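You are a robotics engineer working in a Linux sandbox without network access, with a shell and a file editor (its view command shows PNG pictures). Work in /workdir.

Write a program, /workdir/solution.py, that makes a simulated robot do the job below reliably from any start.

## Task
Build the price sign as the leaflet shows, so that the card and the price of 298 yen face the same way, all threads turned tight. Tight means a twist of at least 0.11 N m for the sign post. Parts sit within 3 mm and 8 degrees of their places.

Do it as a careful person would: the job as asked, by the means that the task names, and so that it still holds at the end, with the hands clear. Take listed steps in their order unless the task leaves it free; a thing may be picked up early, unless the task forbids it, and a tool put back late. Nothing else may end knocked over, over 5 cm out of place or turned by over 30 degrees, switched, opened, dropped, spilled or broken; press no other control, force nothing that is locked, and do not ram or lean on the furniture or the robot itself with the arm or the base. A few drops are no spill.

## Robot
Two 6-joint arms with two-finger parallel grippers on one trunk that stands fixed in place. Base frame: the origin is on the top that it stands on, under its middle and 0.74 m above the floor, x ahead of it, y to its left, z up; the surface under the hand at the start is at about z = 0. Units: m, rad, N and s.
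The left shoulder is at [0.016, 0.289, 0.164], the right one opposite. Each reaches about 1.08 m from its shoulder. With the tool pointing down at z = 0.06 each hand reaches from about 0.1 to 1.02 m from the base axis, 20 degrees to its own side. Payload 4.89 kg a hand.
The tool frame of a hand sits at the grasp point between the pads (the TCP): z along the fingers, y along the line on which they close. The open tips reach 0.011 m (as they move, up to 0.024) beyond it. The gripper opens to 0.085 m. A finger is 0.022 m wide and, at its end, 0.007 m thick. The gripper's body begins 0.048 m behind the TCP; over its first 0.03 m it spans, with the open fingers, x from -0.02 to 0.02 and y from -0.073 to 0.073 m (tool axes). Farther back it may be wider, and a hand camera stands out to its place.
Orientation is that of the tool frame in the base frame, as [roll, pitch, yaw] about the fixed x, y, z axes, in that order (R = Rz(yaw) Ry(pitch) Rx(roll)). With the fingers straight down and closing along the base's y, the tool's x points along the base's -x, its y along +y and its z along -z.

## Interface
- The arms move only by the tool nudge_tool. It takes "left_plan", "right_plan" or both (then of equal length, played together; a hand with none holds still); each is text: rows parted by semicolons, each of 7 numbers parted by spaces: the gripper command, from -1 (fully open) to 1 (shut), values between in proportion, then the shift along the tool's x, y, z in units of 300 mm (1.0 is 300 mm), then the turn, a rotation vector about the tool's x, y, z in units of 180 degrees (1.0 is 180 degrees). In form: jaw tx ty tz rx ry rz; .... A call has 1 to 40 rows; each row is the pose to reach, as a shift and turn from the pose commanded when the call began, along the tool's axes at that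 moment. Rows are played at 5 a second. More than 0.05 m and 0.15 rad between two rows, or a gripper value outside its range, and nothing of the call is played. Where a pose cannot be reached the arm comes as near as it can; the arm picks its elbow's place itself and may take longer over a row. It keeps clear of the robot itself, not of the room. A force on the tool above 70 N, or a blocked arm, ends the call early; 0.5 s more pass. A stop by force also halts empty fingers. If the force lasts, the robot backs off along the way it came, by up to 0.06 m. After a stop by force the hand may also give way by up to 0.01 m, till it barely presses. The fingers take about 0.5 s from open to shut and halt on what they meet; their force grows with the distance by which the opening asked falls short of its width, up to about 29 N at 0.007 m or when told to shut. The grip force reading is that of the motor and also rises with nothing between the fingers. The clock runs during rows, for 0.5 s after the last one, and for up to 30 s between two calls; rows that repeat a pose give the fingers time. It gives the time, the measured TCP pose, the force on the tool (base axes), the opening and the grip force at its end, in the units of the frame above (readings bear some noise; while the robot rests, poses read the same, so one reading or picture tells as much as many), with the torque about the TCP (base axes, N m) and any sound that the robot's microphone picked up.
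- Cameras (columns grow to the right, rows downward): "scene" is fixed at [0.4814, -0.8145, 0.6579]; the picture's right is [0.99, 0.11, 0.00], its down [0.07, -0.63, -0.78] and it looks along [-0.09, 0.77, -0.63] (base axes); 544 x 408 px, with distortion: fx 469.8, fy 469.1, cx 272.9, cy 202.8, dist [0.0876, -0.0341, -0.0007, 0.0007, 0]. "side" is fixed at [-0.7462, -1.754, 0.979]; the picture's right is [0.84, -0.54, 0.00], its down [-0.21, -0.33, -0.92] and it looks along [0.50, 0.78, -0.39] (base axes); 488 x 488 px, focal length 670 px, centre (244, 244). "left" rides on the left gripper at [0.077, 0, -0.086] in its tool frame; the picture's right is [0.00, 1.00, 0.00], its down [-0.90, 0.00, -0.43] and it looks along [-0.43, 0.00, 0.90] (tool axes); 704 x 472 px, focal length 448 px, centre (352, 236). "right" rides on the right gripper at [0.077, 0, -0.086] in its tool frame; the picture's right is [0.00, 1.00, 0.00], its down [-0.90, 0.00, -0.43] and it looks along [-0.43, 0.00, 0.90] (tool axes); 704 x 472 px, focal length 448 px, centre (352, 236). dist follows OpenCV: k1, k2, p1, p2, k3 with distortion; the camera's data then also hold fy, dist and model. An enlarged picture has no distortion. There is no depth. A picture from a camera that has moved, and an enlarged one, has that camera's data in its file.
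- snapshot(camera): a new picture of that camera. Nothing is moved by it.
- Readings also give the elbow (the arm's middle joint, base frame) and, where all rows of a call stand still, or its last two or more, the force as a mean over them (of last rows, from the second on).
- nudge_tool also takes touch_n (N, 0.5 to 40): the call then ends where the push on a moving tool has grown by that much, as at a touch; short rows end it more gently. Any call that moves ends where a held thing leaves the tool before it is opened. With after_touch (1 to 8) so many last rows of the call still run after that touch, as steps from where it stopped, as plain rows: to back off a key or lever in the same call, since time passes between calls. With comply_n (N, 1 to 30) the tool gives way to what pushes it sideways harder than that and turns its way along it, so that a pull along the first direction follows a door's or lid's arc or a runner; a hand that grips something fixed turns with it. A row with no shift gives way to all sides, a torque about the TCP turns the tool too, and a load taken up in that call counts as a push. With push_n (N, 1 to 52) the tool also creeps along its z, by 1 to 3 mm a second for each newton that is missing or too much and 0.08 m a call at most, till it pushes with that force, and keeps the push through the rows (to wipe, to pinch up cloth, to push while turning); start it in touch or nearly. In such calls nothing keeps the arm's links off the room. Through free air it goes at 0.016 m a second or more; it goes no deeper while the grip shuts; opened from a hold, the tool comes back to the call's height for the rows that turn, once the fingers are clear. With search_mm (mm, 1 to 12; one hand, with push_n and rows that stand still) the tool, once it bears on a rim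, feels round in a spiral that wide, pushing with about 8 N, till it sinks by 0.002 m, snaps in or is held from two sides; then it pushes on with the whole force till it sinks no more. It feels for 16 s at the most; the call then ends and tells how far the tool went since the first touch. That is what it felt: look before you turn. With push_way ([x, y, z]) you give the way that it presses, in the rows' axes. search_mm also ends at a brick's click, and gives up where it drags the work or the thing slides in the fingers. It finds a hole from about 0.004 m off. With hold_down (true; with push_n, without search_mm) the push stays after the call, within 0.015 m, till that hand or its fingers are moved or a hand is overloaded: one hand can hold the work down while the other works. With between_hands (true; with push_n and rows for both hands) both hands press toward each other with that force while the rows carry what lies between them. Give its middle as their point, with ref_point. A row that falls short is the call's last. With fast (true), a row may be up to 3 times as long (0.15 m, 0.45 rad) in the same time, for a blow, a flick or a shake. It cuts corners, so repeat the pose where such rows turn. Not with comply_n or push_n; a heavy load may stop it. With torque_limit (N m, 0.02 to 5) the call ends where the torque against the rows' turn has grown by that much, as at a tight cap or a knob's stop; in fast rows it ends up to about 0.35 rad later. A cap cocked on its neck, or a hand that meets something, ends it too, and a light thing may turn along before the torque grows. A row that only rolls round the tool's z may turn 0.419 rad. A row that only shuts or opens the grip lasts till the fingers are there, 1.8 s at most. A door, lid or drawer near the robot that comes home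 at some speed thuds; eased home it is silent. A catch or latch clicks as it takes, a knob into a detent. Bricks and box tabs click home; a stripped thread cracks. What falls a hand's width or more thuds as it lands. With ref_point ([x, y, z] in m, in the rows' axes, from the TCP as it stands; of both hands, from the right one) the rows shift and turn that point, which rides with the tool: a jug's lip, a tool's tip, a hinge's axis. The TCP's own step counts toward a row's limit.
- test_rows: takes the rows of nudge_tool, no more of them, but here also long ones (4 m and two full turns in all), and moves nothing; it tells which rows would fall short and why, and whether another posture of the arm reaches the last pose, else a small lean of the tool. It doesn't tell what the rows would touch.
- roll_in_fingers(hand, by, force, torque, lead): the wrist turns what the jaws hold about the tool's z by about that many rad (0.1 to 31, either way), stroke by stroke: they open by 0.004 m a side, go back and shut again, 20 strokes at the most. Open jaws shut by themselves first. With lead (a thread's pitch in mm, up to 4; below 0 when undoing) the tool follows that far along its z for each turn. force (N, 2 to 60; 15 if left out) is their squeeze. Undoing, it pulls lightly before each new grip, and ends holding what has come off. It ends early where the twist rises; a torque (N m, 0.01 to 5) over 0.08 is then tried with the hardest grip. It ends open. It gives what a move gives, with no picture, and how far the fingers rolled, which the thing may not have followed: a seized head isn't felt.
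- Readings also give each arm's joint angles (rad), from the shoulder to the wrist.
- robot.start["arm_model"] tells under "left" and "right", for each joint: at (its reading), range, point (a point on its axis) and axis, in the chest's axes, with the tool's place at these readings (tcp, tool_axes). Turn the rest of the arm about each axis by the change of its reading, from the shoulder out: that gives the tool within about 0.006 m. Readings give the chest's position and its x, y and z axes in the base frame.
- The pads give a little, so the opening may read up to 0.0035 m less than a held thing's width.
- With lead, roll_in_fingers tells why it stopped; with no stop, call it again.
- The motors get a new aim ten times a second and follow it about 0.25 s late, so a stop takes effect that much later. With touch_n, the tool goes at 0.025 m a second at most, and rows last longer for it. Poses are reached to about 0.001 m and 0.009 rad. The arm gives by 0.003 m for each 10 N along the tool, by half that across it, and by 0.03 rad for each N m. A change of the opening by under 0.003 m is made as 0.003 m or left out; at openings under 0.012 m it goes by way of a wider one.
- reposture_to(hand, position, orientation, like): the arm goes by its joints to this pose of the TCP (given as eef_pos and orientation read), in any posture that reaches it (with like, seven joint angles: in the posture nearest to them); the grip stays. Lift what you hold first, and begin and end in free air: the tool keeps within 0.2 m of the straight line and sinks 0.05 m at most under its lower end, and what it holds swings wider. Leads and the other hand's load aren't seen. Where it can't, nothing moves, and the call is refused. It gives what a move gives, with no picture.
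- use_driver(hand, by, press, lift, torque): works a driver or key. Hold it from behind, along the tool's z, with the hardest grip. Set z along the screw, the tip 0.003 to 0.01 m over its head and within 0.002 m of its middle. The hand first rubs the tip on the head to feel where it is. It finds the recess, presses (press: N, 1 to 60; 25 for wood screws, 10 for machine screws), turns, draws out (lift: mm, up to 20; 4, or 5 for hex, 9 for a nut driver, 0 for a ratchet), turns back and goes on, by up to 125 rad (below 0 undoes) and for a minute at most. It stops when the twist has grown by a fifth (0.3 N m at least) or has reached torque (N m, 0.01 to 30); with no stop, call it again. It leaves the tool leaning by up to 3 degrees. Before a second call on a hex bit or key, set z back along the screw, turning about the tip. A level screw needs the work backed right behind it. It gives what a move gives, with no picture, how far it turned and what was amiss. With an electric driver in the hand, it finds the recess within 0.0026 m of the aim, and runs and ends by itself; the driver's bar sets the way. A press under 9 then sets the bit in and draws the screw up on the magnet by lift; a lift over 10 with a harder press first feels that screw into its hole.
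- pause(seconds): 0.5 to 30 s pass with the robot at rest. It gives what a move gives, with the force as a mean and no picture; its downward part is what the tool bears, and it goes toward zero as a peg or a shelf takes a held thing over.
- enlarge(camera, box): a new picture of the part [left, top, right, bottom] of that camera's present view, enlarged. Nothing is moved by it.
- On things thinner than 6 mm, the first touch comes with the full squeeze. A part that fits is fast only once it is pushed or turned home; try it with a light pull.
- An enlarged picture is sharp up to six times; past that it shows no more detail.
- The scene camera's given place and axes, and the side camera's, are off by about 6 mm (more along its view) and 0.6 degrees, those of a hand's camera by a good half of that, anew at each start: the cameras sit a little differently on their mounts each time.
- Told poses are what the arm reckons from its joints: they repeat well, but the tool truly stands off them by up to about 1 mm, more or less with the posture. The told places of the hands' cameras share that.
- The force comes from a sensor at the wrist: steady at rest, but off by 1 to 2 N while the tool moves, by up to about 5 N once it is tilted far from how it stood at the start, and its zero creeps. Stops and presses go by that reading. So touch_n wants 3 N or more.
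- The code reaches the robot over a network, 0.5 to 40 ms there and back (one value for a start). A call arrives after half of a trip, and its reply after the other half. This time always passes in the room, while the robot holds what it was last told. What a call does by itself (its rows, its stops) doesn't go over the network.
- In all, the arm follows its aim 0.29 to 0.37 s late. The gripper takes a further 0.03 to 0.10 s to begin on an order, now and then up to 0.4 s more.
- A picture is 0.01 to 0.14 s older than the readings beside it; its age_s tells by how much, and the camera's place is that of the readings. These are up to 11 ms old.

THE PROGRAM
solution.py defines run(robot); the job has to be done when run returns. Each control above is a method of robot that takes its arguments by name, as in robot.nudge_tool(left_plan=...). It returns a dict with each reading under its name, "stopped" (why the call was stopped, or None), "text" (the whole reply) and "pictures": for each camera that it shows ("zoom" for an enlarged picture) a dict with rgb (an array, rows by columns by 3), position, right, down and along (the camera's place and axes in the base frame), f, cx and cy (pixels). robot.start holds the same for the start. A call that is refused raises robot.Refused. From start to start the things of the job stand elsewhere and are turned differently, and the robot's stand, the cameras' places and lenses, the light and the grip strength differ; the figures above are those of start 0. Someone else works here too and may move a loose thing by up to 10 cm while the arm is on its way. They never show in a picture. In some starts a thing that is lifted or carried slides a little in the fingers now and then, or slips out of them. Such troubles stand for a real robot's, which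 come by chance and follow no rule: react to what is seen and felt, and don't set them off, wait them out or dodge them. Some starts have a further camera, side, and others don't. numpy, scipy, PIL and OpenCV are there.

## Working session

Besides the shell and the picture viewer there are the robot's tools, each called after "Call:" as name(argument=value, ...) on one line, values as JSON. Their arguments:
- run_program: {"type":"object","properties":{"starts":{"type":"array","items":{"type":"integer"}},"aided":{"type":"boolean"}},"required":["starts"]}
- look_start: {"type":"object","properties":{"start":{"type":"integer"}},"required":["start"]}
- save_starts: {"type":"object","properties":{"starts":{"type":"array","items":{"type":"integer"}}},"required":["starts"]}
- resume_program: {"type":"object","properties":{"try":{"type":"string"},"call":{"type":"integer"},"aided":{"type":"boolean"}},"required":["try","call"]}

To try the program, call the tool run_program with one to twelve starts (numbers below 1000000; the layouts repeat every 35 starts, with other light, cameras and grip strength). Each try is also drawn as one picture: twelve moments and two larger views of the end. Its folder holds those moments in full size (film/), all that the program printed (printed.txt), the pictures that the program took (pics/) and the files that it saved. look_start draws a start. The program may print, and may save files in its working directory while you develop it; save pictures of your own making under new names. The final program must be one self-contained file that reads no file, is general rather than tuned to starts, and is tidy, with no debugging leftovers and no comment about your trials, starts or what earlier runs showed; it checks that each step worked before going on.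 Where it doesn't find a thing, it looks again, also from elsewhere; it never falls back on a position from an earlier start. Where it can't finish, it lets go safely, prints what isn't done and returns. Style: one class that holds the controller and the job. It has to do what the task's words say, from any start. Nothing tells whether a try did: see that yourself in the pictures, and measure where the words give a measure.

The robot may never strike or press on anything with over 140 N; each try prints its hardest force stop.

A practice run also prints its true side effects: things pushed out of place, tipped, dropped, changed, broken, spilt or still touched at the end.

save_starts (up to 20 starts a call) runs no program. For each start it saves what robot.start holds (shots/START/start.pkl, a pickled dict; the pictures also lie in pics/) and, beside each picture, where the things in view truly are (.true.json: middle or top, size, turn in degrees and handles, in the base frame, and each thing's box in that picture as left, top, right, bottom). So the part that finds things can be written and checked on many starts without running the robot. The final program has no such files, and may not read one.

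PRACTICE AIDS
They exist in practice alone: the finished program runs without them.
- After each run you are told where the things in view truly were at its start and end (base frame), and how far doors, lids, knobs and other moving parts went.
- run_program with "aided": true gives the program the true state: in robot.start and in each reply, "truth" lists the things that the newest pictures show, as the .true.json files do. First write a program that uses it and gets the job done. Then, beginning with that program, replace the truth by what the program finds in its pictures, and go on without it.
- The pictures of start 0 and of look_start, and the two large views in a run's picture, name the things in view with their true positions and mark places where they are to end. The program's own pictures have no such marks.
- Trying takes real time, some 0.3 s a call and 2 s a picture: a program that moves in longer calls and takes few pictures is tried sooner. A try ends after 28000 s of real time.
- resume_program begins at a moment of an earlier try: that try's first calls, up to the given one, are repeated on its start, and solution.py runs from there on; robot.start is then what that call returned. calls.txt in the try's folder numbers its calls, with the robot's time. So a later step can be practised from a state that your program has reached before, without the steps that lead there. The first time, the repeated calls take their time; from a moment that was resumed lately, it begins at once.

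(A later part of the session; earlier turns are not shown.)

```bash
cd /workdir/dev; sed -n 255,291p p3_plan.py; sed -n 1,16p p4_see.py; cat p4_find.py
```

```text
        slots = [Record(holder=rack, seat=shift(x, 0, 0.006), entry=0.014) for x in (RACK_SLOTS if part.kind == "tile" else [0])]
        slots += [Record(holder=self.sign, seat=shift(x, 0, 0.056), entry=0.016) for x in SLOTS if part.kind == "tile"]
        return [Record(**{**vars(slot), "seat": slot.seat @ turn(z=yaw)}) for slot in slots for yaw in (0, np.pi)
                if all(apart(other.pose, self.pose_of(slot)) > 0.02 for other in self.things if other.kind == part.kind and other is not part)]

    def free_spots(self, hand, part, rests):
        """The places where the held part can be let go in one of these poses, with it or the finger tips on the table;
        the roomy and handy ones first."""
        rests = [shift(z=max(0.001 - self.finger_tips(rest @ inverse(part.grip), part.pinch.width)[:, 2].min(), 0)) @ rest
                 for rest in rests if (rest @ inverse(part.grip))[2, 2] < -0.4]
        middle, base = self.corners(part.kind).mean(0), shift(*ARM_BASE * MIRROR[hand])
        spots = [flat(x, y, 0, yaw) @ shift(*-moved(rest, middle)[:2]) @ rest for rest in rests
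                 for x, y, yaw in product(np.arange(0.16, 0.53, 0.04), np.arange(-0.4, 0.5, 0.04), ROUND[::3])]
        spots.sort(key=lambda spot: abs(apart(spot, base) - 0.42) + 0.5 * apart(spot, self.aim[hand]))
        outline = self.corners(part.kind)
        for least, most in ((0.04, np.inf), (0.02, 0.04)):
            for spot in spots:
                if least < self.room_gap(np.pad(moved(spot, outline), ((0, 0), (0, 1))), part) <= most:
                    yield Record(holder=None, seat=spot, entry=0.0)

    def stopover(self, hand, target, stops):
        """A place where the held part can be put down to be taken anew, standing or, with one more stop, lying; or None."""
        part = self.held[hand]
        choices = [(0, self.empty_slots(part) if part.kind in LEANING else self.free_spots(hand, part, [np.eye(4)]))]
        if stops and part.kind in LAID:
            choices.append((1, self.free_spots(hand, part, LAID[part.kind])))
        for stops, places in choices:
            roomy = (place for place in places if self.placing(hand, part, part, self.pose_of(place), [0])[1] > (0 if place.holder else 0.008))
            for place in islice(roomy, 20):
                over = shift(z=place.entry + 0.05) @ self.pose_of(place) @ inverse(part.grip)
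                with self.supposing(part):
                    self.held[hand], self.aim[hand] = None, over
                    part.pose = self.pose_of(place) if place.holder else resting(part.kind, place.seat)[0]
                    leads_on = target is None or self.choose_grasp(part, target, stops, 2 + stops, 0.003)
                if leads_on and self.way_to(hand, over):
                    return place
        return None
    # ------------------------------------------------------------------ pictures

    def picture(self, hand, window=None):
        """A new picture from the hand's camera, or an enlarged part of one."""
        if window is None:
            data = self.robot.snapshot(camera=hand)["pictures"][hand]
        else:
            data = self.robot.enlarge(camera=hand, box=[int(value) for value in window])["pictures"]["zoom"]
        view = self.view_from(hand, self.tool(hand), self.tool(OTHER[hand]), self.opening(hand))
        view.rgb, view.f, view.centre = data["rgb"].astype(np.float32), data["f"], np.array([data["cx"], data["cy"]]) - 0.5
        return view

    def close_up(self, hand, points):
        """An enlarged picture of the points."""
        pixels = self.project(self.view_from(hand, self.tool(hand), self.tool(OTHER[hand]), 0), points)
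        half = PICTURE_SIZE / 2 * np.clip((np.ptp(pixels, axis=0) / PICTURE_SIZE).max() * 1.15 + 0.03, 0.2, 1)
    # ------------------------------------------------------------------ finding things

    def shows(self, view, tint):
        """For each pixel of the picture, whether it has this colour."""
        if not view.masks:
            colours = cv2.GaussianBlur(view.rgb, (0, 0), 0.7) / self.greys[view.hand]
            sparse = colours[::4, ::4]
            greys = sparse[(sparse.min(2) > 0.5) & (np.ptp(sparse, axis=2) < 0.08)]
            colours /= np.median(greys) if len(greys) else 1.0
            measures = np.dstack([self.tint(colours, "red"), self.tint(colours, "yellow"), colours.mean(2)])
            view.masks = {name: cv2.inRange(measures, *limits) for name, limits in COLOURS.items()}
        return view.masks[tint].astype(np.float32) / 255

    def colour_map(self, views, tint, xs, ys, height, things):
        """For each cell of a level grid, the share of the pictures in which it has this colour."""
        grid = np.stack([*np.meshgrid(xs, ys), np.full((len(ys), len(xs)), height)], -1)
        coarse, votes, voters = grid[2::4, 2::4], 0.01, 0.1
        for view in views:
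            seen = self.in_sight(view, coarse.reshape(-1, 3), things, tint).reshape(coarse.shape[:2])
            seen = cv2.resize(seen.astype(np.float32), grid.shape[1::-1]) > 0.99
            pixels = self.project(view, grid).clip(-9, 999).astype(np.float32)
            votes = votes + seen * cv2.remap(self.shows(view, tint), pixels, None, cv2.INTER_LINEAR)
            voters = voters + seen
        return (votes / voters).astype(np.float32)

    def candidates(self, views, kind, cue, rest, area, things):
        """Poses in the area at which a patch of colour has the shape of this piece of the thing, with their scores."""
        tint, _, first = cue
        middle = moved(rest, first).mean(0)
        pieces = [moved(rest, corners) - middle for name, is_body, corners in looks(kind, rest) if name == tint and is_body or corners is first]
        pieces = [corners for corners in pieces if corners[:, 2].min() < 0.005]
        xs, ys = (np.arange(low, high, CELL) for low, high in zip(*area))
        colour = self.colour_map(views, tint, xs, ys, middle[2], things)
        radius = np.hypot(*np.vstack(pieces)[:, :2].T).max()
        size, count = int(radius / CELL) + 6, 1 if kind in ROUND_KINDS and stands(rest) else 12 + int(radius / 0.002)
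        best, yaws = np.full(colour.shape, -1.0), np.zeros(colour.shape)
        for yaw in np.linspace(-np.pi, 0, count, endpoint=False):
            inside = np.zeros((2 * size + 1,) * 2, np.float32)
            for corners in pieces:
                cells = moved(turn(z=yaw), corners)[:, :2] / CELL + size
                cv2.fillConvexPoly(inside, cv2.convexHull(np.round(cells * 16).astype(np.int32)), 1.0, shift=4)
            around = cv2.dilate(inside, np.ones((9, 9))) - cv2.dilate(inside, np.ones((3, 3)))
            score = cv2.filter2D(colour, -1, inside / inside.sum() - 1.3 * around / around.sum(), borderType=0)
            yaws[score > best], best = yaw, np.maximum(best, score)
        peaks = np.argwhere((best >= cv2.dilate(best, np.ones((11, 11)))) & (best > max(0.12, best.max() / 3)))
        for row, column in sorted(peaks, key=lambda cell: -best[tuple(cell)]):
            centre = np.array([[xs[column], ys[row], middle[2]]])
            if all(self.distance_to(thing, centre)[0] > 0.003 for thing in things):
                yield flat(*centre[0, :2], 0, yaws[row, column]) @ shift(*-middle[:2]) @ rest, best[row, column]

    def search(self, views, kind, rest, area, but, most):
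        """The fits of those things of this kind in the area that are not known yet, the surest first."""
        known, found = [thing for thing in self.things if but is None or but not in (thing, thing.holder)], []
        cues = looks(kind, rest)[:2 if kind == "tube" else 1]
        for pose, score in chain(*(islice(self.candidates(views, kind, cue, rest, area, known), most) for cue in cues)):
            shown = [view for view in views if self.in_sight(view, moved(pose, cues[0][2]), []).any()]
            fit = self.locate_on_table(shown, kind, pose, 0.008, 0.006 if kind in ROUND_KINDS else 0.012, but)
            fit.score, outline = score, moved(fit.pose, self.corners(kind))
            base = np.array([[*outline.mean(0)[:2], outline[:, 2].min() + 0.003]])
            is_free = not stands(rest) or all(self.distance_to(thing, base)[0] > 0 for thing in known)
            if fit.count > 20 and is_free and all(apart(fit.pose, other.pose) > 0.015 for other in found):
                found.append(fit)
        return sorted(found, key=lambda fit: -fit.share - fit.score / 2)

    # ------------------------------------------------------------------ looking about

    def vantages(self, hand, points, facing, before=(), but=None):
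        """Rated poses of the tool from which the hand sees the points, unlike the views before; the best first."""
        options, middle = [], points.mean(0)
        for lean, azimuth, distance in product((0.1, 0.45, 0.75, 1.0), ROUND, (0.32, 0.42, 0.52)):
            ray = moved(turn(z=azimuth) @ turn(y=lean), UP)
            eye = middle + distance * ray
            tool = flat(*eye, azimuth + np.pi) @ turn(y=0.3 - lean) @ DOWN @ shift(*-CAMERA[:3, 3])
            if self.body_gap(hand, tool, FULL_OPENING) < 0.015:
                continue
            arm = self.arm_shape(hand, tool)
            spheres = np.vstack([self.hand_shape(tool, FULL_OPENING), arm.far, arm.middle])
            if (spheres[:, 2] - spheres[:, 3]).min() > self.headroom and self.room_gap(spheres) > 0.04:
                view = self.view_from(hand, tool, self.aim[OTHER[hand]], FULL_OPENING)
                rating = 3 * self.in_sight(view, points, [thing for thing in self.things if thing is not but]).mean() + min(ray @ facing, 0.75) - distance
                rating -= 0.1 * apart(tool, self.aim[hand]) + 0.6 * any(np.linalg.norm(self.camera(view)[:3, 3] - eye) < 0.12 for view in before)
                options.append(Record(rating=rating, hand=hand, tool=tool))
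        return sorted(options, key=lambda option: -option.rating)

    def go_and_look(self, points, facing=UP, before=(), but=None):
        """Brings the better placed of the empty hands to where it sees the points, and tells which."""
        options = []
        for hand, bearing in product([hand for hand in HANDS if not self.held[hand]], PARKS[:2]):
            with self.supposing():
                self.suppose_parked(hand, bearing)
                options += [(option.rating + 0.1 * (hand == self.busy) + 0.1 * bearing, hand, bearing, option.tool)
                            for option in self.vantages(hand, points, facing, before, but)[:4]]
        for _, hand, bearing, tool in sorted(options, key=lambda option: -option[0]):
            self.set_opening(hand, FULL_OPENING)
            with self.supposing():
                self.suppose_parked(hand, bearing)
                if not self.way_to(hand, tool):
                    continue
            self.make_way(hand, bearing)
            self.travel(hand, tool)
            return hand
        raise Trouble("no hand gets a view of the place")

    def more_views(self, views, near):
        """Adds views of the table, one at a time: of the places least seen so far, from that point outward."""
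        spots = np.array([(x, y, 0.015) for x in np.arange(-0.13, 0.6, 0.03) for y in np.arange(-0.62, 0.6, 0.03)])
        bases = np.array([ARM_BASE, ARM_BASE * MIRROR["left"], (0, 0, 0)])
        free = np.linalg.norm((spots[:, None] - bases)[..., :2], axis=2).min(1) > 0.095
        spots = spots[np.all([free] + [self.distance_to(thing, spots) > 0.01 for thing in self.things], 0)]
        cost = np.linalg.norm((spots - near)[:, :2], axis=1)
        for _ in range(10):
            seen = sum(self.in_sight(view, spots, self.things) * 1.0 for view in views)
            spot = spots[np.argmin(cost + 0.35 * seen)]
            patch = np.linalg.norm(spots - spot, axis=1) < 0.07
            cost[patch] += 0.2
            views.append(self.picture(self.go_and_look(spots[patch], UP, views)))
            yield

    def add(self, kind, pose, holder=None, entry=0.0):
        """Notes a thing; a part that comes on a holder has its home there."""
        seat = holder and inverse(holder.pose) @ pose
        home = holder and Record(holder=holder, seat=seat, entry=entry)
        self.things.append(Record(kind=kind, name=kind, pose=pose, holder=holder, seat=seat, home=home, grip=None, pinch=None, is_read=True))
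        return self.things[-1]

    def place(self, thing, pose):
        """Notes where a thing is now, and with it what it holds."""
        thing.pose = pose
        for part in self.things:
            if part.holder is thing:
                part.pose = pose @ part.seat
        if thing.holder:
            thing.seat = inverse(thing.holder.pose) @ pose
            if thing.home and thing.home.holder is thing.holder and stands(pose):
                thing.home.seat = thing.seat

    def look_down(self, hand):
        """Pictures of the hand's half of the table from above; they also tell how its camera sits."""
        views, fingers, side = [], [], MIRROR[hand][1]
        for x, y, yaw in SURVEY:
            self.travel(hand, flat(x, y * side, 0.52, yaw * side) @ turn(y=CAMERA_TILT) @ DOWN @ shift(*-CAMERA[:3, 3]))
            views.append(self.picture(hand))
            fingers += [self.picture(hand, window) for window in FINGER_WINDOWS if len(views) < 3]
        if not self.calibrate(hand, views + fingers):
            raise Trouble(f"the {hand} camera does not show its fingers as it should")
        self.park(hand)
        return views

    def on_pegs(self, views):
        """The fits of those posts on the peg block that are not known yet, the surest first."""
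        seats = [self.the("peg block").pose @ shift(x, 0, 0.012) for x in PEGS]
        fits = [self.locate_on_table(views, "post", seat, 0.002, 0.004) for seat in seats
                if all(apart(seat, thing.pose) > 0.02 for thing in self.things if thing.kind == "post")]
        return sorted((fit for fit in fits if fit.count > 20), key=lambda fit: -fit.share)

    def survey(self):
        """Finds everything on the table and reads the tiles and the card."""
        for hand in HANDS:
            self.go(hand, self.at_height(self.aim[hand], 0.4))
        self.park("left")
        views, found = self.look_down("right") + self.look_down("left"), {}
        for kind, count in STOCK.items():
            for _ in range(count):
                for _ in chain([None], self.more_views(views, np.array([0.3, 0, 0]))):
                    area = FAR_SIDE if kind == "leaflet" else TABLE
                    fits = self.on_pegs(views) if kind == "post" else self.search(views, kind, np.eye(4), area, None, 40)
                    if fits and fits[0].share > (0.4 if kind == "leaflet" else SURE):
                        break
                else:
                    raise Trouble(f"a {kind} is nowhere to be seen")
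                found[kind] = self.add(kind, fits[0].pose, found["peg block"] if kind == "post" else None, 0.014)
        self.sign, self.headroom = found["foot"], 0.12
        tiles = [self.add("tile", found["tile rack"].pose @ shift(x, 0, 0.006), found["tile rack"], 0.014) for x in RACK_SLOTS]
        self.read(tiles)
        self.read([self.add("card", found["card rack"].pose @ shift(z=0.006), found["card rack"], 0.014)])
        for tile, index in zip(tiles, linear_sum_assignment([-self.likeness(tile.print) for tile in tiles])[1]):
            tile.name = f"tile {MARKS[index]}"

    def read(self, parts):
        """Looks at flat parts that stand in a row, or at one that lies, till it is known which way each faces."""
        unread, before = list(parts), []
        for part in parts:
            part.is_read = False
        for _ in range(6):
            points = np.vstack([moved(part.pose, PRINTS[part.kind][::4, ::4].reshape(-1, 3)) for part in unread])
            before.append(self.close_up(self.go_and_look(points, -unread[0].pose[:3, 1], before), points))
            unread = [part for part in unread if not self.read_face(before[-1], part)]
            if not unread:
                return
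        raise Trouble(f"the print on the {parts[0].kind} cannot be read")

    def read_face(self, view, part):
        """Notes the print on the face that the picture shows and turns the part's pose to match; tells whether that settles it."""
        fit = self.locate([view], part.kind, part.pose, (0.002, 0.001, 0.0005, 0.01, 0.005, 0.01), 0.003, part)
        face = moved(fit.pose, PRINTS[part.kind])
        if (self.in_sight(view, face.reshape(-1, 3), self.standing_near(part.pose, part)).mean() < 0.85
                or moved(inverse(part.pose), self.camera(view)[:3, 3])[1] > 0):
            return False
        green = self.colours(view, self.project(view, face))[..., 1]
        part.print = np.clip(3 - 4 * green / np.percentile(green, 85), 0, 1)
        if part.print.mean() < 0.04:
            self.place(part, part.pose @ turn(z=np.pi))
            return part.pose[2, 1] > 0.3
        likeness = self.likeness(part.print)
        if part.kind == "tile" and part.print[:12].mean() < 0.04 and likeness.max() < 0.5:
            self.place(part, part.pose @ shift(z=0.056) @ turn(y=np.pi))
            return True
        part.is_read = part.kind == "card" or likeness.max() > 0.7 and part.name in ("tile", f"tile {MARKS[likeness.argmax()]}")
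        return part.is_read

    @staticmethod
    def likeness(face):
        """How well the print on a tile's face agrees with each of the marks."""
        sample = cv2.resize(face[2:30, 4:21].astype(np.float32), GLYPHS.shape[:0:-1], interpolation=cv2.INTER_AREA)
        sample, *glyphs = (unit(pattern.ravel() - pattern.mean()) for pattern in (sample, *GLYPHS))
        return np.array(glyphs) @ sample

    def confirm(self, views, holder):
        """Tells whether the pictures show the holder and its load about where they were, and notes just where."""
        fit = self.locate_with_load(views, holder, (0.002, 0.002, 0, 0, 0, 0.02), 0.005)
        if fit.share > 0.5 and fit.worst > 0.3 and fit.doubt[:2].max() < 0.001:
            self.place(holder, fit.pose)
            return True
        return False

    def track(self, views, holder):
        """Tells whether the pictures show the holder, where it was or at a new place."""
        last = holder.pose
        if self.confirm(views, holder):
            return True
        for fit in self.search(views, holder.kind, np.eye(4), (last[:2, 3] - 0.28, last[:2, 3] + 0.28), holder, 14)[:3]:
            self.place(holder, fit.pose @ turn(z=np.pi * (fit.pose[:3, 0] @ last[:3, 0] < 0)))
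            if self.confirm(views, holder):
                return True
        self.place(holder, last)
        return False

    def seek_holder(self, holder, views):
        for _ in chain([None], self.more_views(views, holder.pose[:3, 3].copy())):
            if views and self.track(views, holder):
                return
        raise Trouble(f"the {holder.name} is nowhere to be seen")

    def is_supported(self, thing, pose):
        """Whether the thing would rest on something at this pose, without cutting into it."""
        points = moved(pose, self.corners(thing.kind, 0.003))
        points = points[self.distance_to(Record(kind=thing.kind, pose=pose), points) < 0.0003]
        gaps = np.min([self.distance_to(other, points) for other in self.things if other is not thing], 0)
        return abs(min(gaps.min(), points[:, 2].min())) < 0.003 and (gaps < -0.0015).mean() < 0.015

    def sightings(self, views, thing, places, radius):
        """Fits of a lost part: at these places, or near where it was, standing or fallen over; each with its holder."""
        for place in places:
            for rise in [0] if thing.kind in LEANING else np.arange(0, place.entry + 0.004, 0.008):
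                fit = self.locate_seated(views, thing, shift(z=rise) @ self.pose_of(place))
                fit.holder, fit.rating = place.holder, fit.share + 0.05 - rise
                yield fit
            for cocked in COCKED.get(thing.kind, ()):
                freedom = 0.004, 0.0007, 0.002, 0.03, 0.08, 0.02
                fit = self.locate(views, thing.kind, self.pose_of(place) @ cocked, freedom, 0.006, thing, shift(z=0.02))
                fit.holder, fit.rating = None, fit.share
                yield fit
        area = np.clip(thing.pose[:2, 3] + [[-radius], [radius]], *TABLE)
        rests = [np.eye(4)] * (thing.kind != "card") + [turn(z=yaw) @ rest for rest in FALLEN.get(thing.kind, ()) for yaw in (0, np.pi)]
        for rest, level in product(rests, (0, 0.011, 0.02)):
            for level_fit in self.search(views, thing.kind, shift(z=level) @ rest, area, thing, 4 if stands(rest) else 2):
                fits = [level_fit]
                if not stands(rest) and len(views) > 1:
                    fits.append(self.locate_on_table(views, thing.kind, level_fit.pose, 0.005, 0.008, thing, 0.005))
                for fit in fits:
                    fit.holder, fit.rating = None, fit.share - 0.06 * (fit is not level_fit) + min(level_fit.score - 0.3, 0)
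                    if self.is_supported(thing, fit.pose):
                        yield fit

    def seek(self, thing, places=()):
        """Finds a part that is not where it was thought to be, and makes sure of it from a second side."""
        views, checked = [], []
        places = [place for place in places if apart(self.pose_of(place), thing.pose) < 0.25]
        for holder in dict.fromkeys(place.holder for place in places):
            self.seek_holder(holder, views)
        explorer = self.more_views(views, thing.pose[:3, 3].copy())
        for _ in range(12):
            fits = [fit for fit in self.sightings(views, thing, places, 0.15 + 0.04 * len(views)) if fit.count > 25] if views else []
            fit = max(fits, key=lambda fit: fit.rating, default=None)
            if fit and fit.rating > 0.35:
                points = moved(fit.pose, self.corners(thing.kind))
                witnesses = sum(self.in_sight(view, points, self.standing_near(fit.pose, thing)).mean() > 0.5 for view in views)
                if fit.rating > SURE and witnesses > 1:
                    thing.holder = fit.holder
                    return self.place(thing, fit.pose)
                if sum(np.linalg.norm(points.mean(0) - spot) < 0.04 for spot in checked) < 2:
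                    checked.append(points.mean(0))
                    views.append(self.picture(self.go_and_look(points + 0.003 * UP, UP, views, thing)))
                    continue
            next(explorer, None)
        raise Trouble(f"the {thing.name} is nowhere to be seen")
```

```bash
cd /workdir/dev; cat p5_job.py
```

```text
    # ------------------------------------------------------------------ taking

    def look_at_part(self, hand, part):
        """Measures anew where the part stands; tells whether it is about where it was thought to be."""
        views, holder = [self.picture(hand)], part.holder
        if holder:
            fit = self.locate_on_table(views, holder.kind, holder.pose, 0.002, 0.004, holder)
            if fit.count > 40 and fit.share < 0.25:
                return False
            if fit.count > 40 and fit.share > 0.7:
                self.place(holder, fit.pose)
        if holder and part.kind in LEANING:
            fit = self.locate_seated(views, part, part.pose)
        else:
            fit = self.locate_on_table(views, part.kind, part.pose, 0.002, 0.005, part)
        is_seen = fit.share > (SURE if stands(part.pose) else 0.4)
        if is_seen:
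            self.place(part, fit.pose)
        return is_seen

    def find_again(self, part, places):
        """Seeks a part that is lost; a tile may face any way now."""
        if part.kind == "tile":
            self.seek(part, self.empty_slots(part)[::2])
            self.read([part])
        else:
            self.seek(part, places + [part.home] * bool(part.home))

    def approach(self, part, target):
        """Brings a hand just over the part and looks at it on the way; begins anew if it is not there any more."""
        for _ in range(5):
            demands = [(1, 8, 0)] * (not stands(part.pose)) + [(2, 16, -0.02), (np.inf, 16, -0.02)]
            way = next(filter(None, (self.choose_grasp(part, target, *demand) for demand in demands)), None)
            if way is None:
                self.misses.clear()
                raise Trouble(f"no hand gets at the {part.name}")
            hand = way.hand
            self.misses.append(way.tool)
            self.make_way(hand, way.park)
            self.set_opening(hand, way.pinch.opening)
            self.travel(hand, self.stand_off(way.tool))
            if self.look_at_part(hand, part):
                grasp = part.pose @ inverse(way.grip)
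                self.follow(hand, self.through([self.aim[hand], self.stand_off(grasp), shift(z=0.03) @ grasp], 0.03))
                if self.look_at_part(hand, part):
                    return way
                self.go(hand, self.stand_off(grasp))
            self.find_again(part, [])
        raise Trouble(f"the {part.name} is never where it was seen")

    def take(self, part, target):
        """Lifts the part; tells with which hand, and whether that grip can mount it."""
        way = self.approach(part, target)
        hand, grasp = way.hand, part.pose @ inverse(way.grip)
        self.play(hand, self.line(self.aim[hand], grasp, 0.005) + [grasp], touch_n=8)
        if self.tool(hand)[2, 3] > grasp[2, 3] + 0.0025:
            raise Trouble(f"the fingers met something on their way to the {part.name}")
        self.move_fingers(hand, 0)
        self.held[hand], part.holder, part.pinch = part, None, way.pinch
        part.grip = self.squared(inverse(self.tool(hand)) @ part.pose, part)
        self.check_hold(hand)
        self.go(hand, shift(z=0.03) @ grasp, 0.012)
        self.check_hold(hand)
        self.misses.clear()
        return hand, way.direct

    @staticmethod
    def squared(grip, part):
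        """The grip as the pads make it: the part midway between them and flush with them."""
        frame = grip @ part.pinch.frame
        side = np.array([0, 1.0 if part.kind in ROUND_KINDS and part.pinch.frame[2, 2] > 0.5 else np.sign(frame[1, 1]), 0])
        axis = unit(frame[:3, 2] * [1, 0, 1])
        square = shift(frame[0, 3], 0, frame[2, 3])
        square[:3, :3] = np.c_[np.cross(side, axis), side, axis]
        return square @ inverse(part.pinch.frame)

    def has_hold(self, hand):
        return abs(self.opening(hand) - self.held[hand].pinch.width) < 0.003 + 0.02 * self.held[hand].pinch.width

    def check_hold(self, hand):
        if not self.has_hold(hand):
            raise Trouble(f"the {self.held[hand].name} is not between the fingers")

    def find_load(self, view, hand):
        """The best fit of a held part that may have slid down or swung between the pads, with the grip that it shows."""
        part, tool, is_own = self.held[hand], self.tool(hand), view.hand == hand
        frame, fits = part.pinch.frame, []
        may_swing = part.kind in (*RAILS, "post") or not is_own or not part.pinch.mounts
        freedom = 0.0002 if is_own and part.pinch.mounts else 0.003, 0.0004, 0.004, 0.004, 0.04 if may_swing else 0.002, 0.003
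        guesses = [(drop, 0) for drop in np.arange(-0.005, 0.04, 0.005)] + [(0, 0.15 * k) for k in range(-6, 7) if k and may_swing]
        for drop, swing in guesses:
            guess = shift(z=-drop) @ tool @ part.grip @ frame @ turn(y=swing) @ inverse(frame)
            fit = self.locate([view], part.kind, guess, freedom, 0.009 if swing else 0.0035, part, frame)
            fit.grip, fit.rating = self.squared(inverse(tool) @ fit.pose, part), fit.share - 2 * abs(drop) - 0.1 * abs(swing)
            fits.append(fit)
        return max(fits, key=lambda fit: fit.rating * (fit.count > 12))

    def look_at_load(self, view, hand):
        """Notes a slide or swing of the held part that its hand's own camera shows; tells whether that camera can tell."""
        part = self.held[hand]
        self.check_hold(hand)
        if part.kind == "card":
            return False
        fit, coarse = self.find_load(view, hand), 2 if part.kind in RAILS else 1
        change = inverse(part.grip) @ fit.grip
        if fit.share > SURE and (abs(change[2, 3]) > 0.0025 * coarse or np.linalg.norm(rotation_vector(change)) > 0.04 * coarse):
            part.grip, part.pose = fit.grip, fit.pose
        return fit.share > 0.65 and part.kind not in RAILS and part.pinch.mounts and abs(part.grip[2, 2]) > 0.85

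    def second_look(self, hand, place, final):
        """Measures the held part from the side with the other hand's camera, against what it is to go on."""
        part, other = self.held[hand], OTHER[hand]
        outline = self.corners(part.kind)
        points = np.vstack([moved(part.pose, outline[outline[:, 2] < 0.02] * 1.05),
                            moved(shift(z=place.entry + 0.001) @ final, outline[outline[:, 2] == 0])])
        options = [option for side in (1, -1) for option in self.vantages(other, points, side * self.aim[hand][:3, 1])]
        self.set_opening(other, FULL_OPENING)
        poses = next(filter(None, (self.way_to(other, option.tool) for option in sorted(options, key=lambda option: -option.rating)[:6])), None)
        if poses is None:
            return
        parked = self.aim[other]
        self.follow(other, poses)
        view = self.picture(other)
        fit = self.locate_with_load([view], place.holder, (0.002, 0.002, 0.001, 0, 0, 0.005), 0.004)
        if fit.share > 0.4:
            view.tool = place.holder.pose @ inverse(fit.pose) @ view.tool
        fit = self.find_load(view, hand)
        if fit.share > 0.5:
            part.grip, part.pose = fit.grip, fit.pose
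        self.travel(other, parked)

    # ------------------------------------------------------------------ putting in place

    def lookout(self, hand, goal, entry):
        """The tool's pose for a look at the goal: over it, or beside it if the held part would hide it."""
        part = self.held[hand]
        over = shift(z=entry + 0.05) @ goal @ inverse(part.grip)
        if part.kind not in RAILS:
            return over
        ahead = unit(over[:3, 0] * [1, 1, 0])
        return max((shift(*0.04 * ahead + side * over[:3, 1] + 0.01 * UP) @ over for side in (0.09, -0.09)),
                   key=lambda tool: min(self.travel_gaps(hand, tool)[:2]))

    def find_holder(self, hand, holder, views):
        """Looks for a holder that does not show as it should: from either side with the same hand, then with the other."""
        start = self.aim[hand]
        for side in (0.08, -0.08):
            if poses := self.way_to(hand, shift(*side * start[:3, 1] + 0.06 * UP) @ start):
                self.follow(hand, poses)
                views.append(self.picture(hand))
            if self.track(views, holder):
                return
        self.seek_holder(holder, views)
        self.make_way(hand, PARKS[0])

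    def hover(self, hand, place, from_the_side):
        """Brings the held part over its place, wherever that is now, and measures both; gives the part's goal."""
        part, holder, is_found = self.held[hand], place.holder, False
        for _ in range(4):
            angle, gap = self.placing(hand, part, part, holder.pose @ place.seat, TURNS[part.kind])
            if gap < -0.004:
                raise Trouble(f"the {part.name} sits too far askew in the fingers")
            seat, grip = place.seat @ turn(z=angle), part.grip
            self.travel(hand, self.lookout(hand, holder.pose @ seat, place.entry))
            view = self.picture(hand)
            is_plain = self.look_at_load(view, hand)
            if not self.confirm([view], holder) and not is_found:
                self.find_holder(hand, holder, [view])
                is_found = True
                continue
            goal = holder.pose @ seat
            if part.kind == "flag":
                goal = self.on_card(view, goal)
            if from_the_side or not is_plain:
                self.go(hand, shift(z=place.entry + 0.04) @ goal @ inverse(part.grip) if part.kind in RAILS else self.aim[hand], 0.02)
                self.second_look(hand, place, goal)
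            if np.linalg.norm(rotation_vector(inverse(grip) @ part.grip)) < 0.06:
                return goal
        raise Trouble(f"the {part.name} does not get over its place")

    def on_card(self, view, goal):
        """The flag's goal moved onto the card's top edge, as the card leans in its slot."""
        card = self.the("card")
        fit = self.locate_seated([view], card, card.pose)
        edge = moved(inverse(goal) @ fit.pose @ turn(x=fit.lean), [0, 0, 0.09])
        return goal @ shift(y=edge[1] * (fit.share > 0.5))

    def height_over(self, hand, goal):
        return (self.tool(hand) @ self.held[hand].grip)[2, 3] - goal[2, 3]

    def lower(self, hand, goal, force):
        """Lowers the held part, slowly where it may meet something, till it bears; tells how far above the goal."""
        way, drops = self.height_over(hand, goal) + 0.007, [0.0]
        while drops[-1] < way:
            drops.append(drops[-1] + (0.005 if 0.008 < drops[-1] < way - 0.02 else 0.002))
        self.play(hand, [shift(z=-min(drop, way)) @ self.aim[hand] for drop in drops[1:] + [way]], touch_n=force)
        self.check_hold(hand)
        return self.height_over(hand, goal)

    def feel_in(self, hand):
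        """Pushes the held part down on the rim that it bears on and feels round for the opening."""
        self.play(hand, [self.aim[hand]] * 3, push_n=8, search_mm=4, push_way=(-UP @ self.aim[hand][:3, :3]).tolist())
        self.aim[hand] = self.tool(hand)
        self.check_hold(hand)

    def insert(self, hand, goal, entry):
        """Feels the held part into its seat; tells whether it bears there."""
        part = self.held[hand]
        least, most = BEARING.get(part.kind, (-0.005, 0.005))
        mouth = shift(z=entry + 0.006) @ goal @ inverse(part.grip)
        self.go(hand, shift(z=0.025) @ mouth, 0.02)
        if not self.play(hand, self.line(self.aim[hand], mouth, 0.005), touch_n=5):
            self.play(hand, [shift(*(mouth - self.tool(hand))[:3, 3]) @ self.aim[hand]] * 2)
            self.lower(hand, goal, 5)
        if self.height_over(hand, goal) > max(most, entry - 0.005):
            self.feel_in(hand)
        if self.height_over(hand, goal) > (most if part.kind == "post" else 0.002):
            self.lower(hand, goal, 10)
        if self.height_over(hand, goal) > most and part.kind not in RAILS:
            self.look_at_load(self.picture(hand), hand)
        height = self.height_over(hand, goal)
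        if not least < height < most:
            self.go(hand, shift(z=entry + 0.03 - height) @ self.aim[hand], 0.01)
        return least < height < most

    def put(self, hand, place):
        """Carries the held part to a place and puts it in by sight and touch; gives its pose there."""
        for attempt in range(3):
            goal = self.hover(hand, place, attempt > 0)
            if self.insert(hand, goal, place.entry):
                return goal
        raise Trouble(f"the {self.held[hand].name} does not go into its place")

    def let_go(self, hand, pose, holder=None):
        """Opens the fingers and draws back from the part, which stays at this pose on the holder or settles on the table."""
        part, self.held[hand] = self.held[hand], None
        part.holder = holder
        self.place(part, pose if holder else resting(part.kind, pose)[0])
        self.move_fingers(hand, min(part.pinch.width + 0.014, part.pinch.opening))
        self.draw_back(hand)

    def set_aside(self, hand, target):
        """Puts the held part in a slot or on the table, to take it anew."""
        part = self.held[hand]
        self.look_at_load(self.picture(hand), hand)
        place = self.stopover(hand, target, 1) or self.stopover(hand, None, 1)
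        if place is None:
            raise Trouble(f"there is no room to set the {part.name} down")
        if place.holder:
            part.home = place
            self.let_go(hand, self.put(hand, place), place.holder)
            if not part.is_read:
                self.read([part])
        else:
            self.travel(hand, shift(z=0.05) @ place.seat @ inverse(part.grip))
            self.look_at_load(self.picture(hand), hand)
            self.go(hand, shift(z=0.03) @ place.seat @ inverse(part.grip), 0.02)
            self.lower(hand, place.seat, 4)
            self.let_go(hand, place.seat)

    def put_down(self, hand):
        """Lowers the held part onto the table just as it sits in the fingers, or else onto what is under it, and lets go."""
        part = self.held[hand]
        goal, = resting(part.kind, turn(*rotation_vector(part.pose)))
        goal[:2, 3] = part.pose[:2, 3]
        for place in islice(self.free_spots(hand, part, resting(part.kind, turn(*rotation_vector(DOWN @ part.grip)))), 40):
            if poses := self.way_to(hand, shift(z=0.05) @ place.seat @ inverse(part.grip)):
                self.follow(hand, poses)
                goal = place.seat
                break
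        self.lower(hand, shift(z=-0.01) @ goal, 4)
        self.let_go(hand, part.pose)

    # ------------------------------------------------------------------ screwing a post on

    def run_down(self, hand):
        """Rolls the post's rod between the fingers till its thread is snug."""
        for _ in range(4):
            reply = self.robot.roll_in_fingers(hand=hand, by=12.0, force=20, torque=0.09, lead=1.25)
            self.reading = reply
            self.aim[hand] = self.tool(hand)
            self.set_opening(hand, self.opening(hand))
            if reply["stopped"]:
                return
        raise Trouble("the post's thread does not take")

    def sleeve_grip(self, post):
        """The hand, its park for the other arm and its pose on the post's thick sleeve that leave most room to turn."""
        def rating(option):
            hand, bearing, tool = option
            poses = [self.about(post, -angle) @ tool @ shift(z=-back) for angle in (0, 0.3, 0.6) for back in (0, 0.03, 0.07)]
            gap = min(self.work_gap(hand, pose, 0.045, self.park_pose(OTHER[hand], bearing), post) for pose in poses)
            return min(gap, 0.012) + 0.002 * (hand == self.busy) + 0.001 * bearing - 0.003 * np.abs(rotation_vector(inverse(tool) @ self.aim[hand])[2])
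        centre = shift(*post.pose[:3, 3] + 0.026 * UP)
        tools = [centre @ turn(z=yaw) @ turn(y=-0.66) @ DOWN @ shift(0.004, 0, -PINCH_DEPTH) for yaw in np.arange(24) * np.pi / 12]
        return max(product(HANDS, PARKS[:2], tools), key=rating)

    @staticmethod
    def about(post, angle):
        return shift(*post.pose[:3, 3]) @ turn(z=angle) @ shift(*-post.pose[:3, 3])

    def twist(self, hand, post):
        """The torque that the post puts on the hand, about the post's axis."""
        lever = self.tool(hand)[:3, 3] - post.pose[:3, 3]
        return self.reading[hand + "_torque"][2] + np.cross(lever, self.force(hand))[2]

    def mean_twist(self, hand, post, count):
        twists = [self.twist(hand, post)]
        for _ in range(count - 1):
            self.reading = self.robot.pause(seconds=0.5)
            twists.append(self.twist(hand, post))
        return np.mean(twists)

    def tighten(self, post):
        """Turns the post by its sleeve, which gives the fingers more hold than the rod, to the firm end of its thread."""
        for stroke in range(4):
            hand, bearing, tool = self.sleeve_grip(post)
            self.make_way(hand, bearing)
            self.set_opening(hand, 0.045)
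            self.travel(hand, tool @ shift(z=-0.07))
            self.go(hand, tool @ shift(z=-0.03), 0.02)
            fit = self.locate_with_load([self.picture(hand)], self.sign, (0.002, 0.002, 0, 0, 0, 0.02), 0.005)
            if fit.share < 0.35 or apart(fit.pose @ post.seat, post.pose) > 0.004:
                raise Trouble("the foot is not where it was")
            if self.play(hand, self.line(self.aim[hand], tool, 0.005) + [tool], touch_n=8):
                raise Trouble("the fingers met something on their way to the post's sleeve")
            zero, twists = self.mean_twist(hand, post, 6), [0.0]
            self.move_fingers(hand, 0)
            for angle in np.linspace(0.033, 0.6, 18):
                self.play(hand, [self.about(post, -angle) @ tool] * 3)
                twists.append(self.mean_twist(hand, post, 2) - zero)
                if min(twists[-2:]) > FIRM:
                    break
            self.move_fingers(hand, 0.045)
            self.go(hand, self.aim[hand] @ shift(z=-0.07), 0.02)
            if min(twists[-2:]) > FIRM or stroke and np.mean(twists[-6:]) > TIGHT:
                return
        raise Trouble("the post does not get tight")

    # ------------------------------------------------------------------ the job

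    def is_home(self, part, place):
        off = inverse(place.seat) @ part.seat if part.holder is place.holder else shift(1)
        return np.abs(off[:3, 3]).max() < 0.003 and off[2, 2] > np.cos(0.1) and (part.kind not in LEANING or off[0, 0] > 0)

    def check_seat(self, hand, part):
        """Looks whether the part that was let go still sits where it was put."""
        fit = self.locate_seated([self.picture(hand)], part, part.pose)
        if fit.share < 0.4 or np.abs((fit.pose - part.pose)[:3, 3]).max() > 0.003:
            raise Trouble(f"the {part.name} did not stay in its place")

    def straighten(self, hand, tool):
        """The card has play in its slot: pinches the flag at the tool's pose, over the slot, till the card stands upright."""
        card = self.the("card")
        for _ in range(3):
            fit = self.locate_seated([self.picture(hand)], card, card.pose)
            if fit.share < 0.5 or abs(fit.lean) < 0.02:
                return
            self.set_opening(hand, 0.03)
            self.go(hand, tool @ shift(z=-0.05))
            self.go(hand, tool, 0.01)
            for opening in (0, 0.008, 0.026):
                self.move_fingers(hand, opening)
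            self.go(hand, tool @ shift(z=-0.06), 0.02)

    def try_mounting(self, part, target):
        for _ in range(6):
            hand, direct = self.take(part, target)
            if direct and part.is_read:
                break
            self.set_aside(hand, target)
        else:
            raise Trouble(f"no grip on the {part.name} suits its place")
        goal = self.put(hand, target)
        if part.kind == "post":
            self.run_down(hand)
        if part.kind == "flag":
            lean = shift(*(self.pose_of(target) - goal)[:3, 3])
            goal = lean @ goal
            self.go(hand, lean @ self.aim[hand], 0.002)
        tool = self.aim[hand]
        self.let_go(hand, goal, self.sign)
        self.check_seat(hand, part)
        if part.kind == "flag":
            self.straighten(hand, tool)

    def still_holds(self, hand):
        """Tells whether the hand has its part yet; opens the fingers if it has lost it."""
        part = self.held[hand]
        if part:
            self.play(hand, [self.aim[hand]] * 3)
            if not self.has_hold(hand):
                self.held[hand], part.pose = None, self.at_height(part.pose, 0)
                self.move_fingers(hand, part.pinch.opening)
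        return bool(self.held[hand])

    def free_hands(self, target=None):
        """After a mishap: puts down what is still held and draws the hands back."""
        for hand in HANDS:
            with suppress(*self.mishaps):
                if self.still_holds(hand):
                    self.set_aside(hand, target)
            if self.still_holds(hand):
                self.put_down(hand)
            if self.aim[hand][2, 3] < 0.25:
                self.draw_back(hand)

    def mount(self, name, x, height, entry):
        """One step of the leaflet, tried anew after each mishap."""
        seat = shift(x, 0, height)
        target = Record(holder=self.sign, seat=seat, entry=entry)
        loose = [thing for thing in self.things if thing.name == name and thing.holder is not self.sign]
        part = min(loose, key=lambda thing: apart(thing.pose, self.sign.pose @ seat))
        for attempt in range(10):
            try:
                if attempt:
                    self.free_hands(target)
                    self.find_again(part, [target])
                if not self.is_home(part, target):
                    self.try_mounting(part, target)
                return self.tighten(part) if name == "post" else None
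            except self.mishaps as mishap:
                print(f"{name}: {mishap}")
        raise Trouble(f"the {name} could not be mounted")

    def build(self):
        """Does the leaflet's steps in their order, as far as they succeed, and leaves the hands empty and clear."""
        steps = list(STEPS)
        try:
            self.survey()
            while steps:
                self.mount(*steps[0])
                steps.pop(0)
        except self.mishaps as mishap:
            print(f"Giving up: {mishap}.")
            with suppress(*self.mishaps):
                self.free_hands()
        for hand in HANDS:
            with suppress(*self.mishaps):
                self.park(hand)
        print("Not done: " + ", ".join(name for name, *_ in steps) + "." if steps else "The sign is built.")
```

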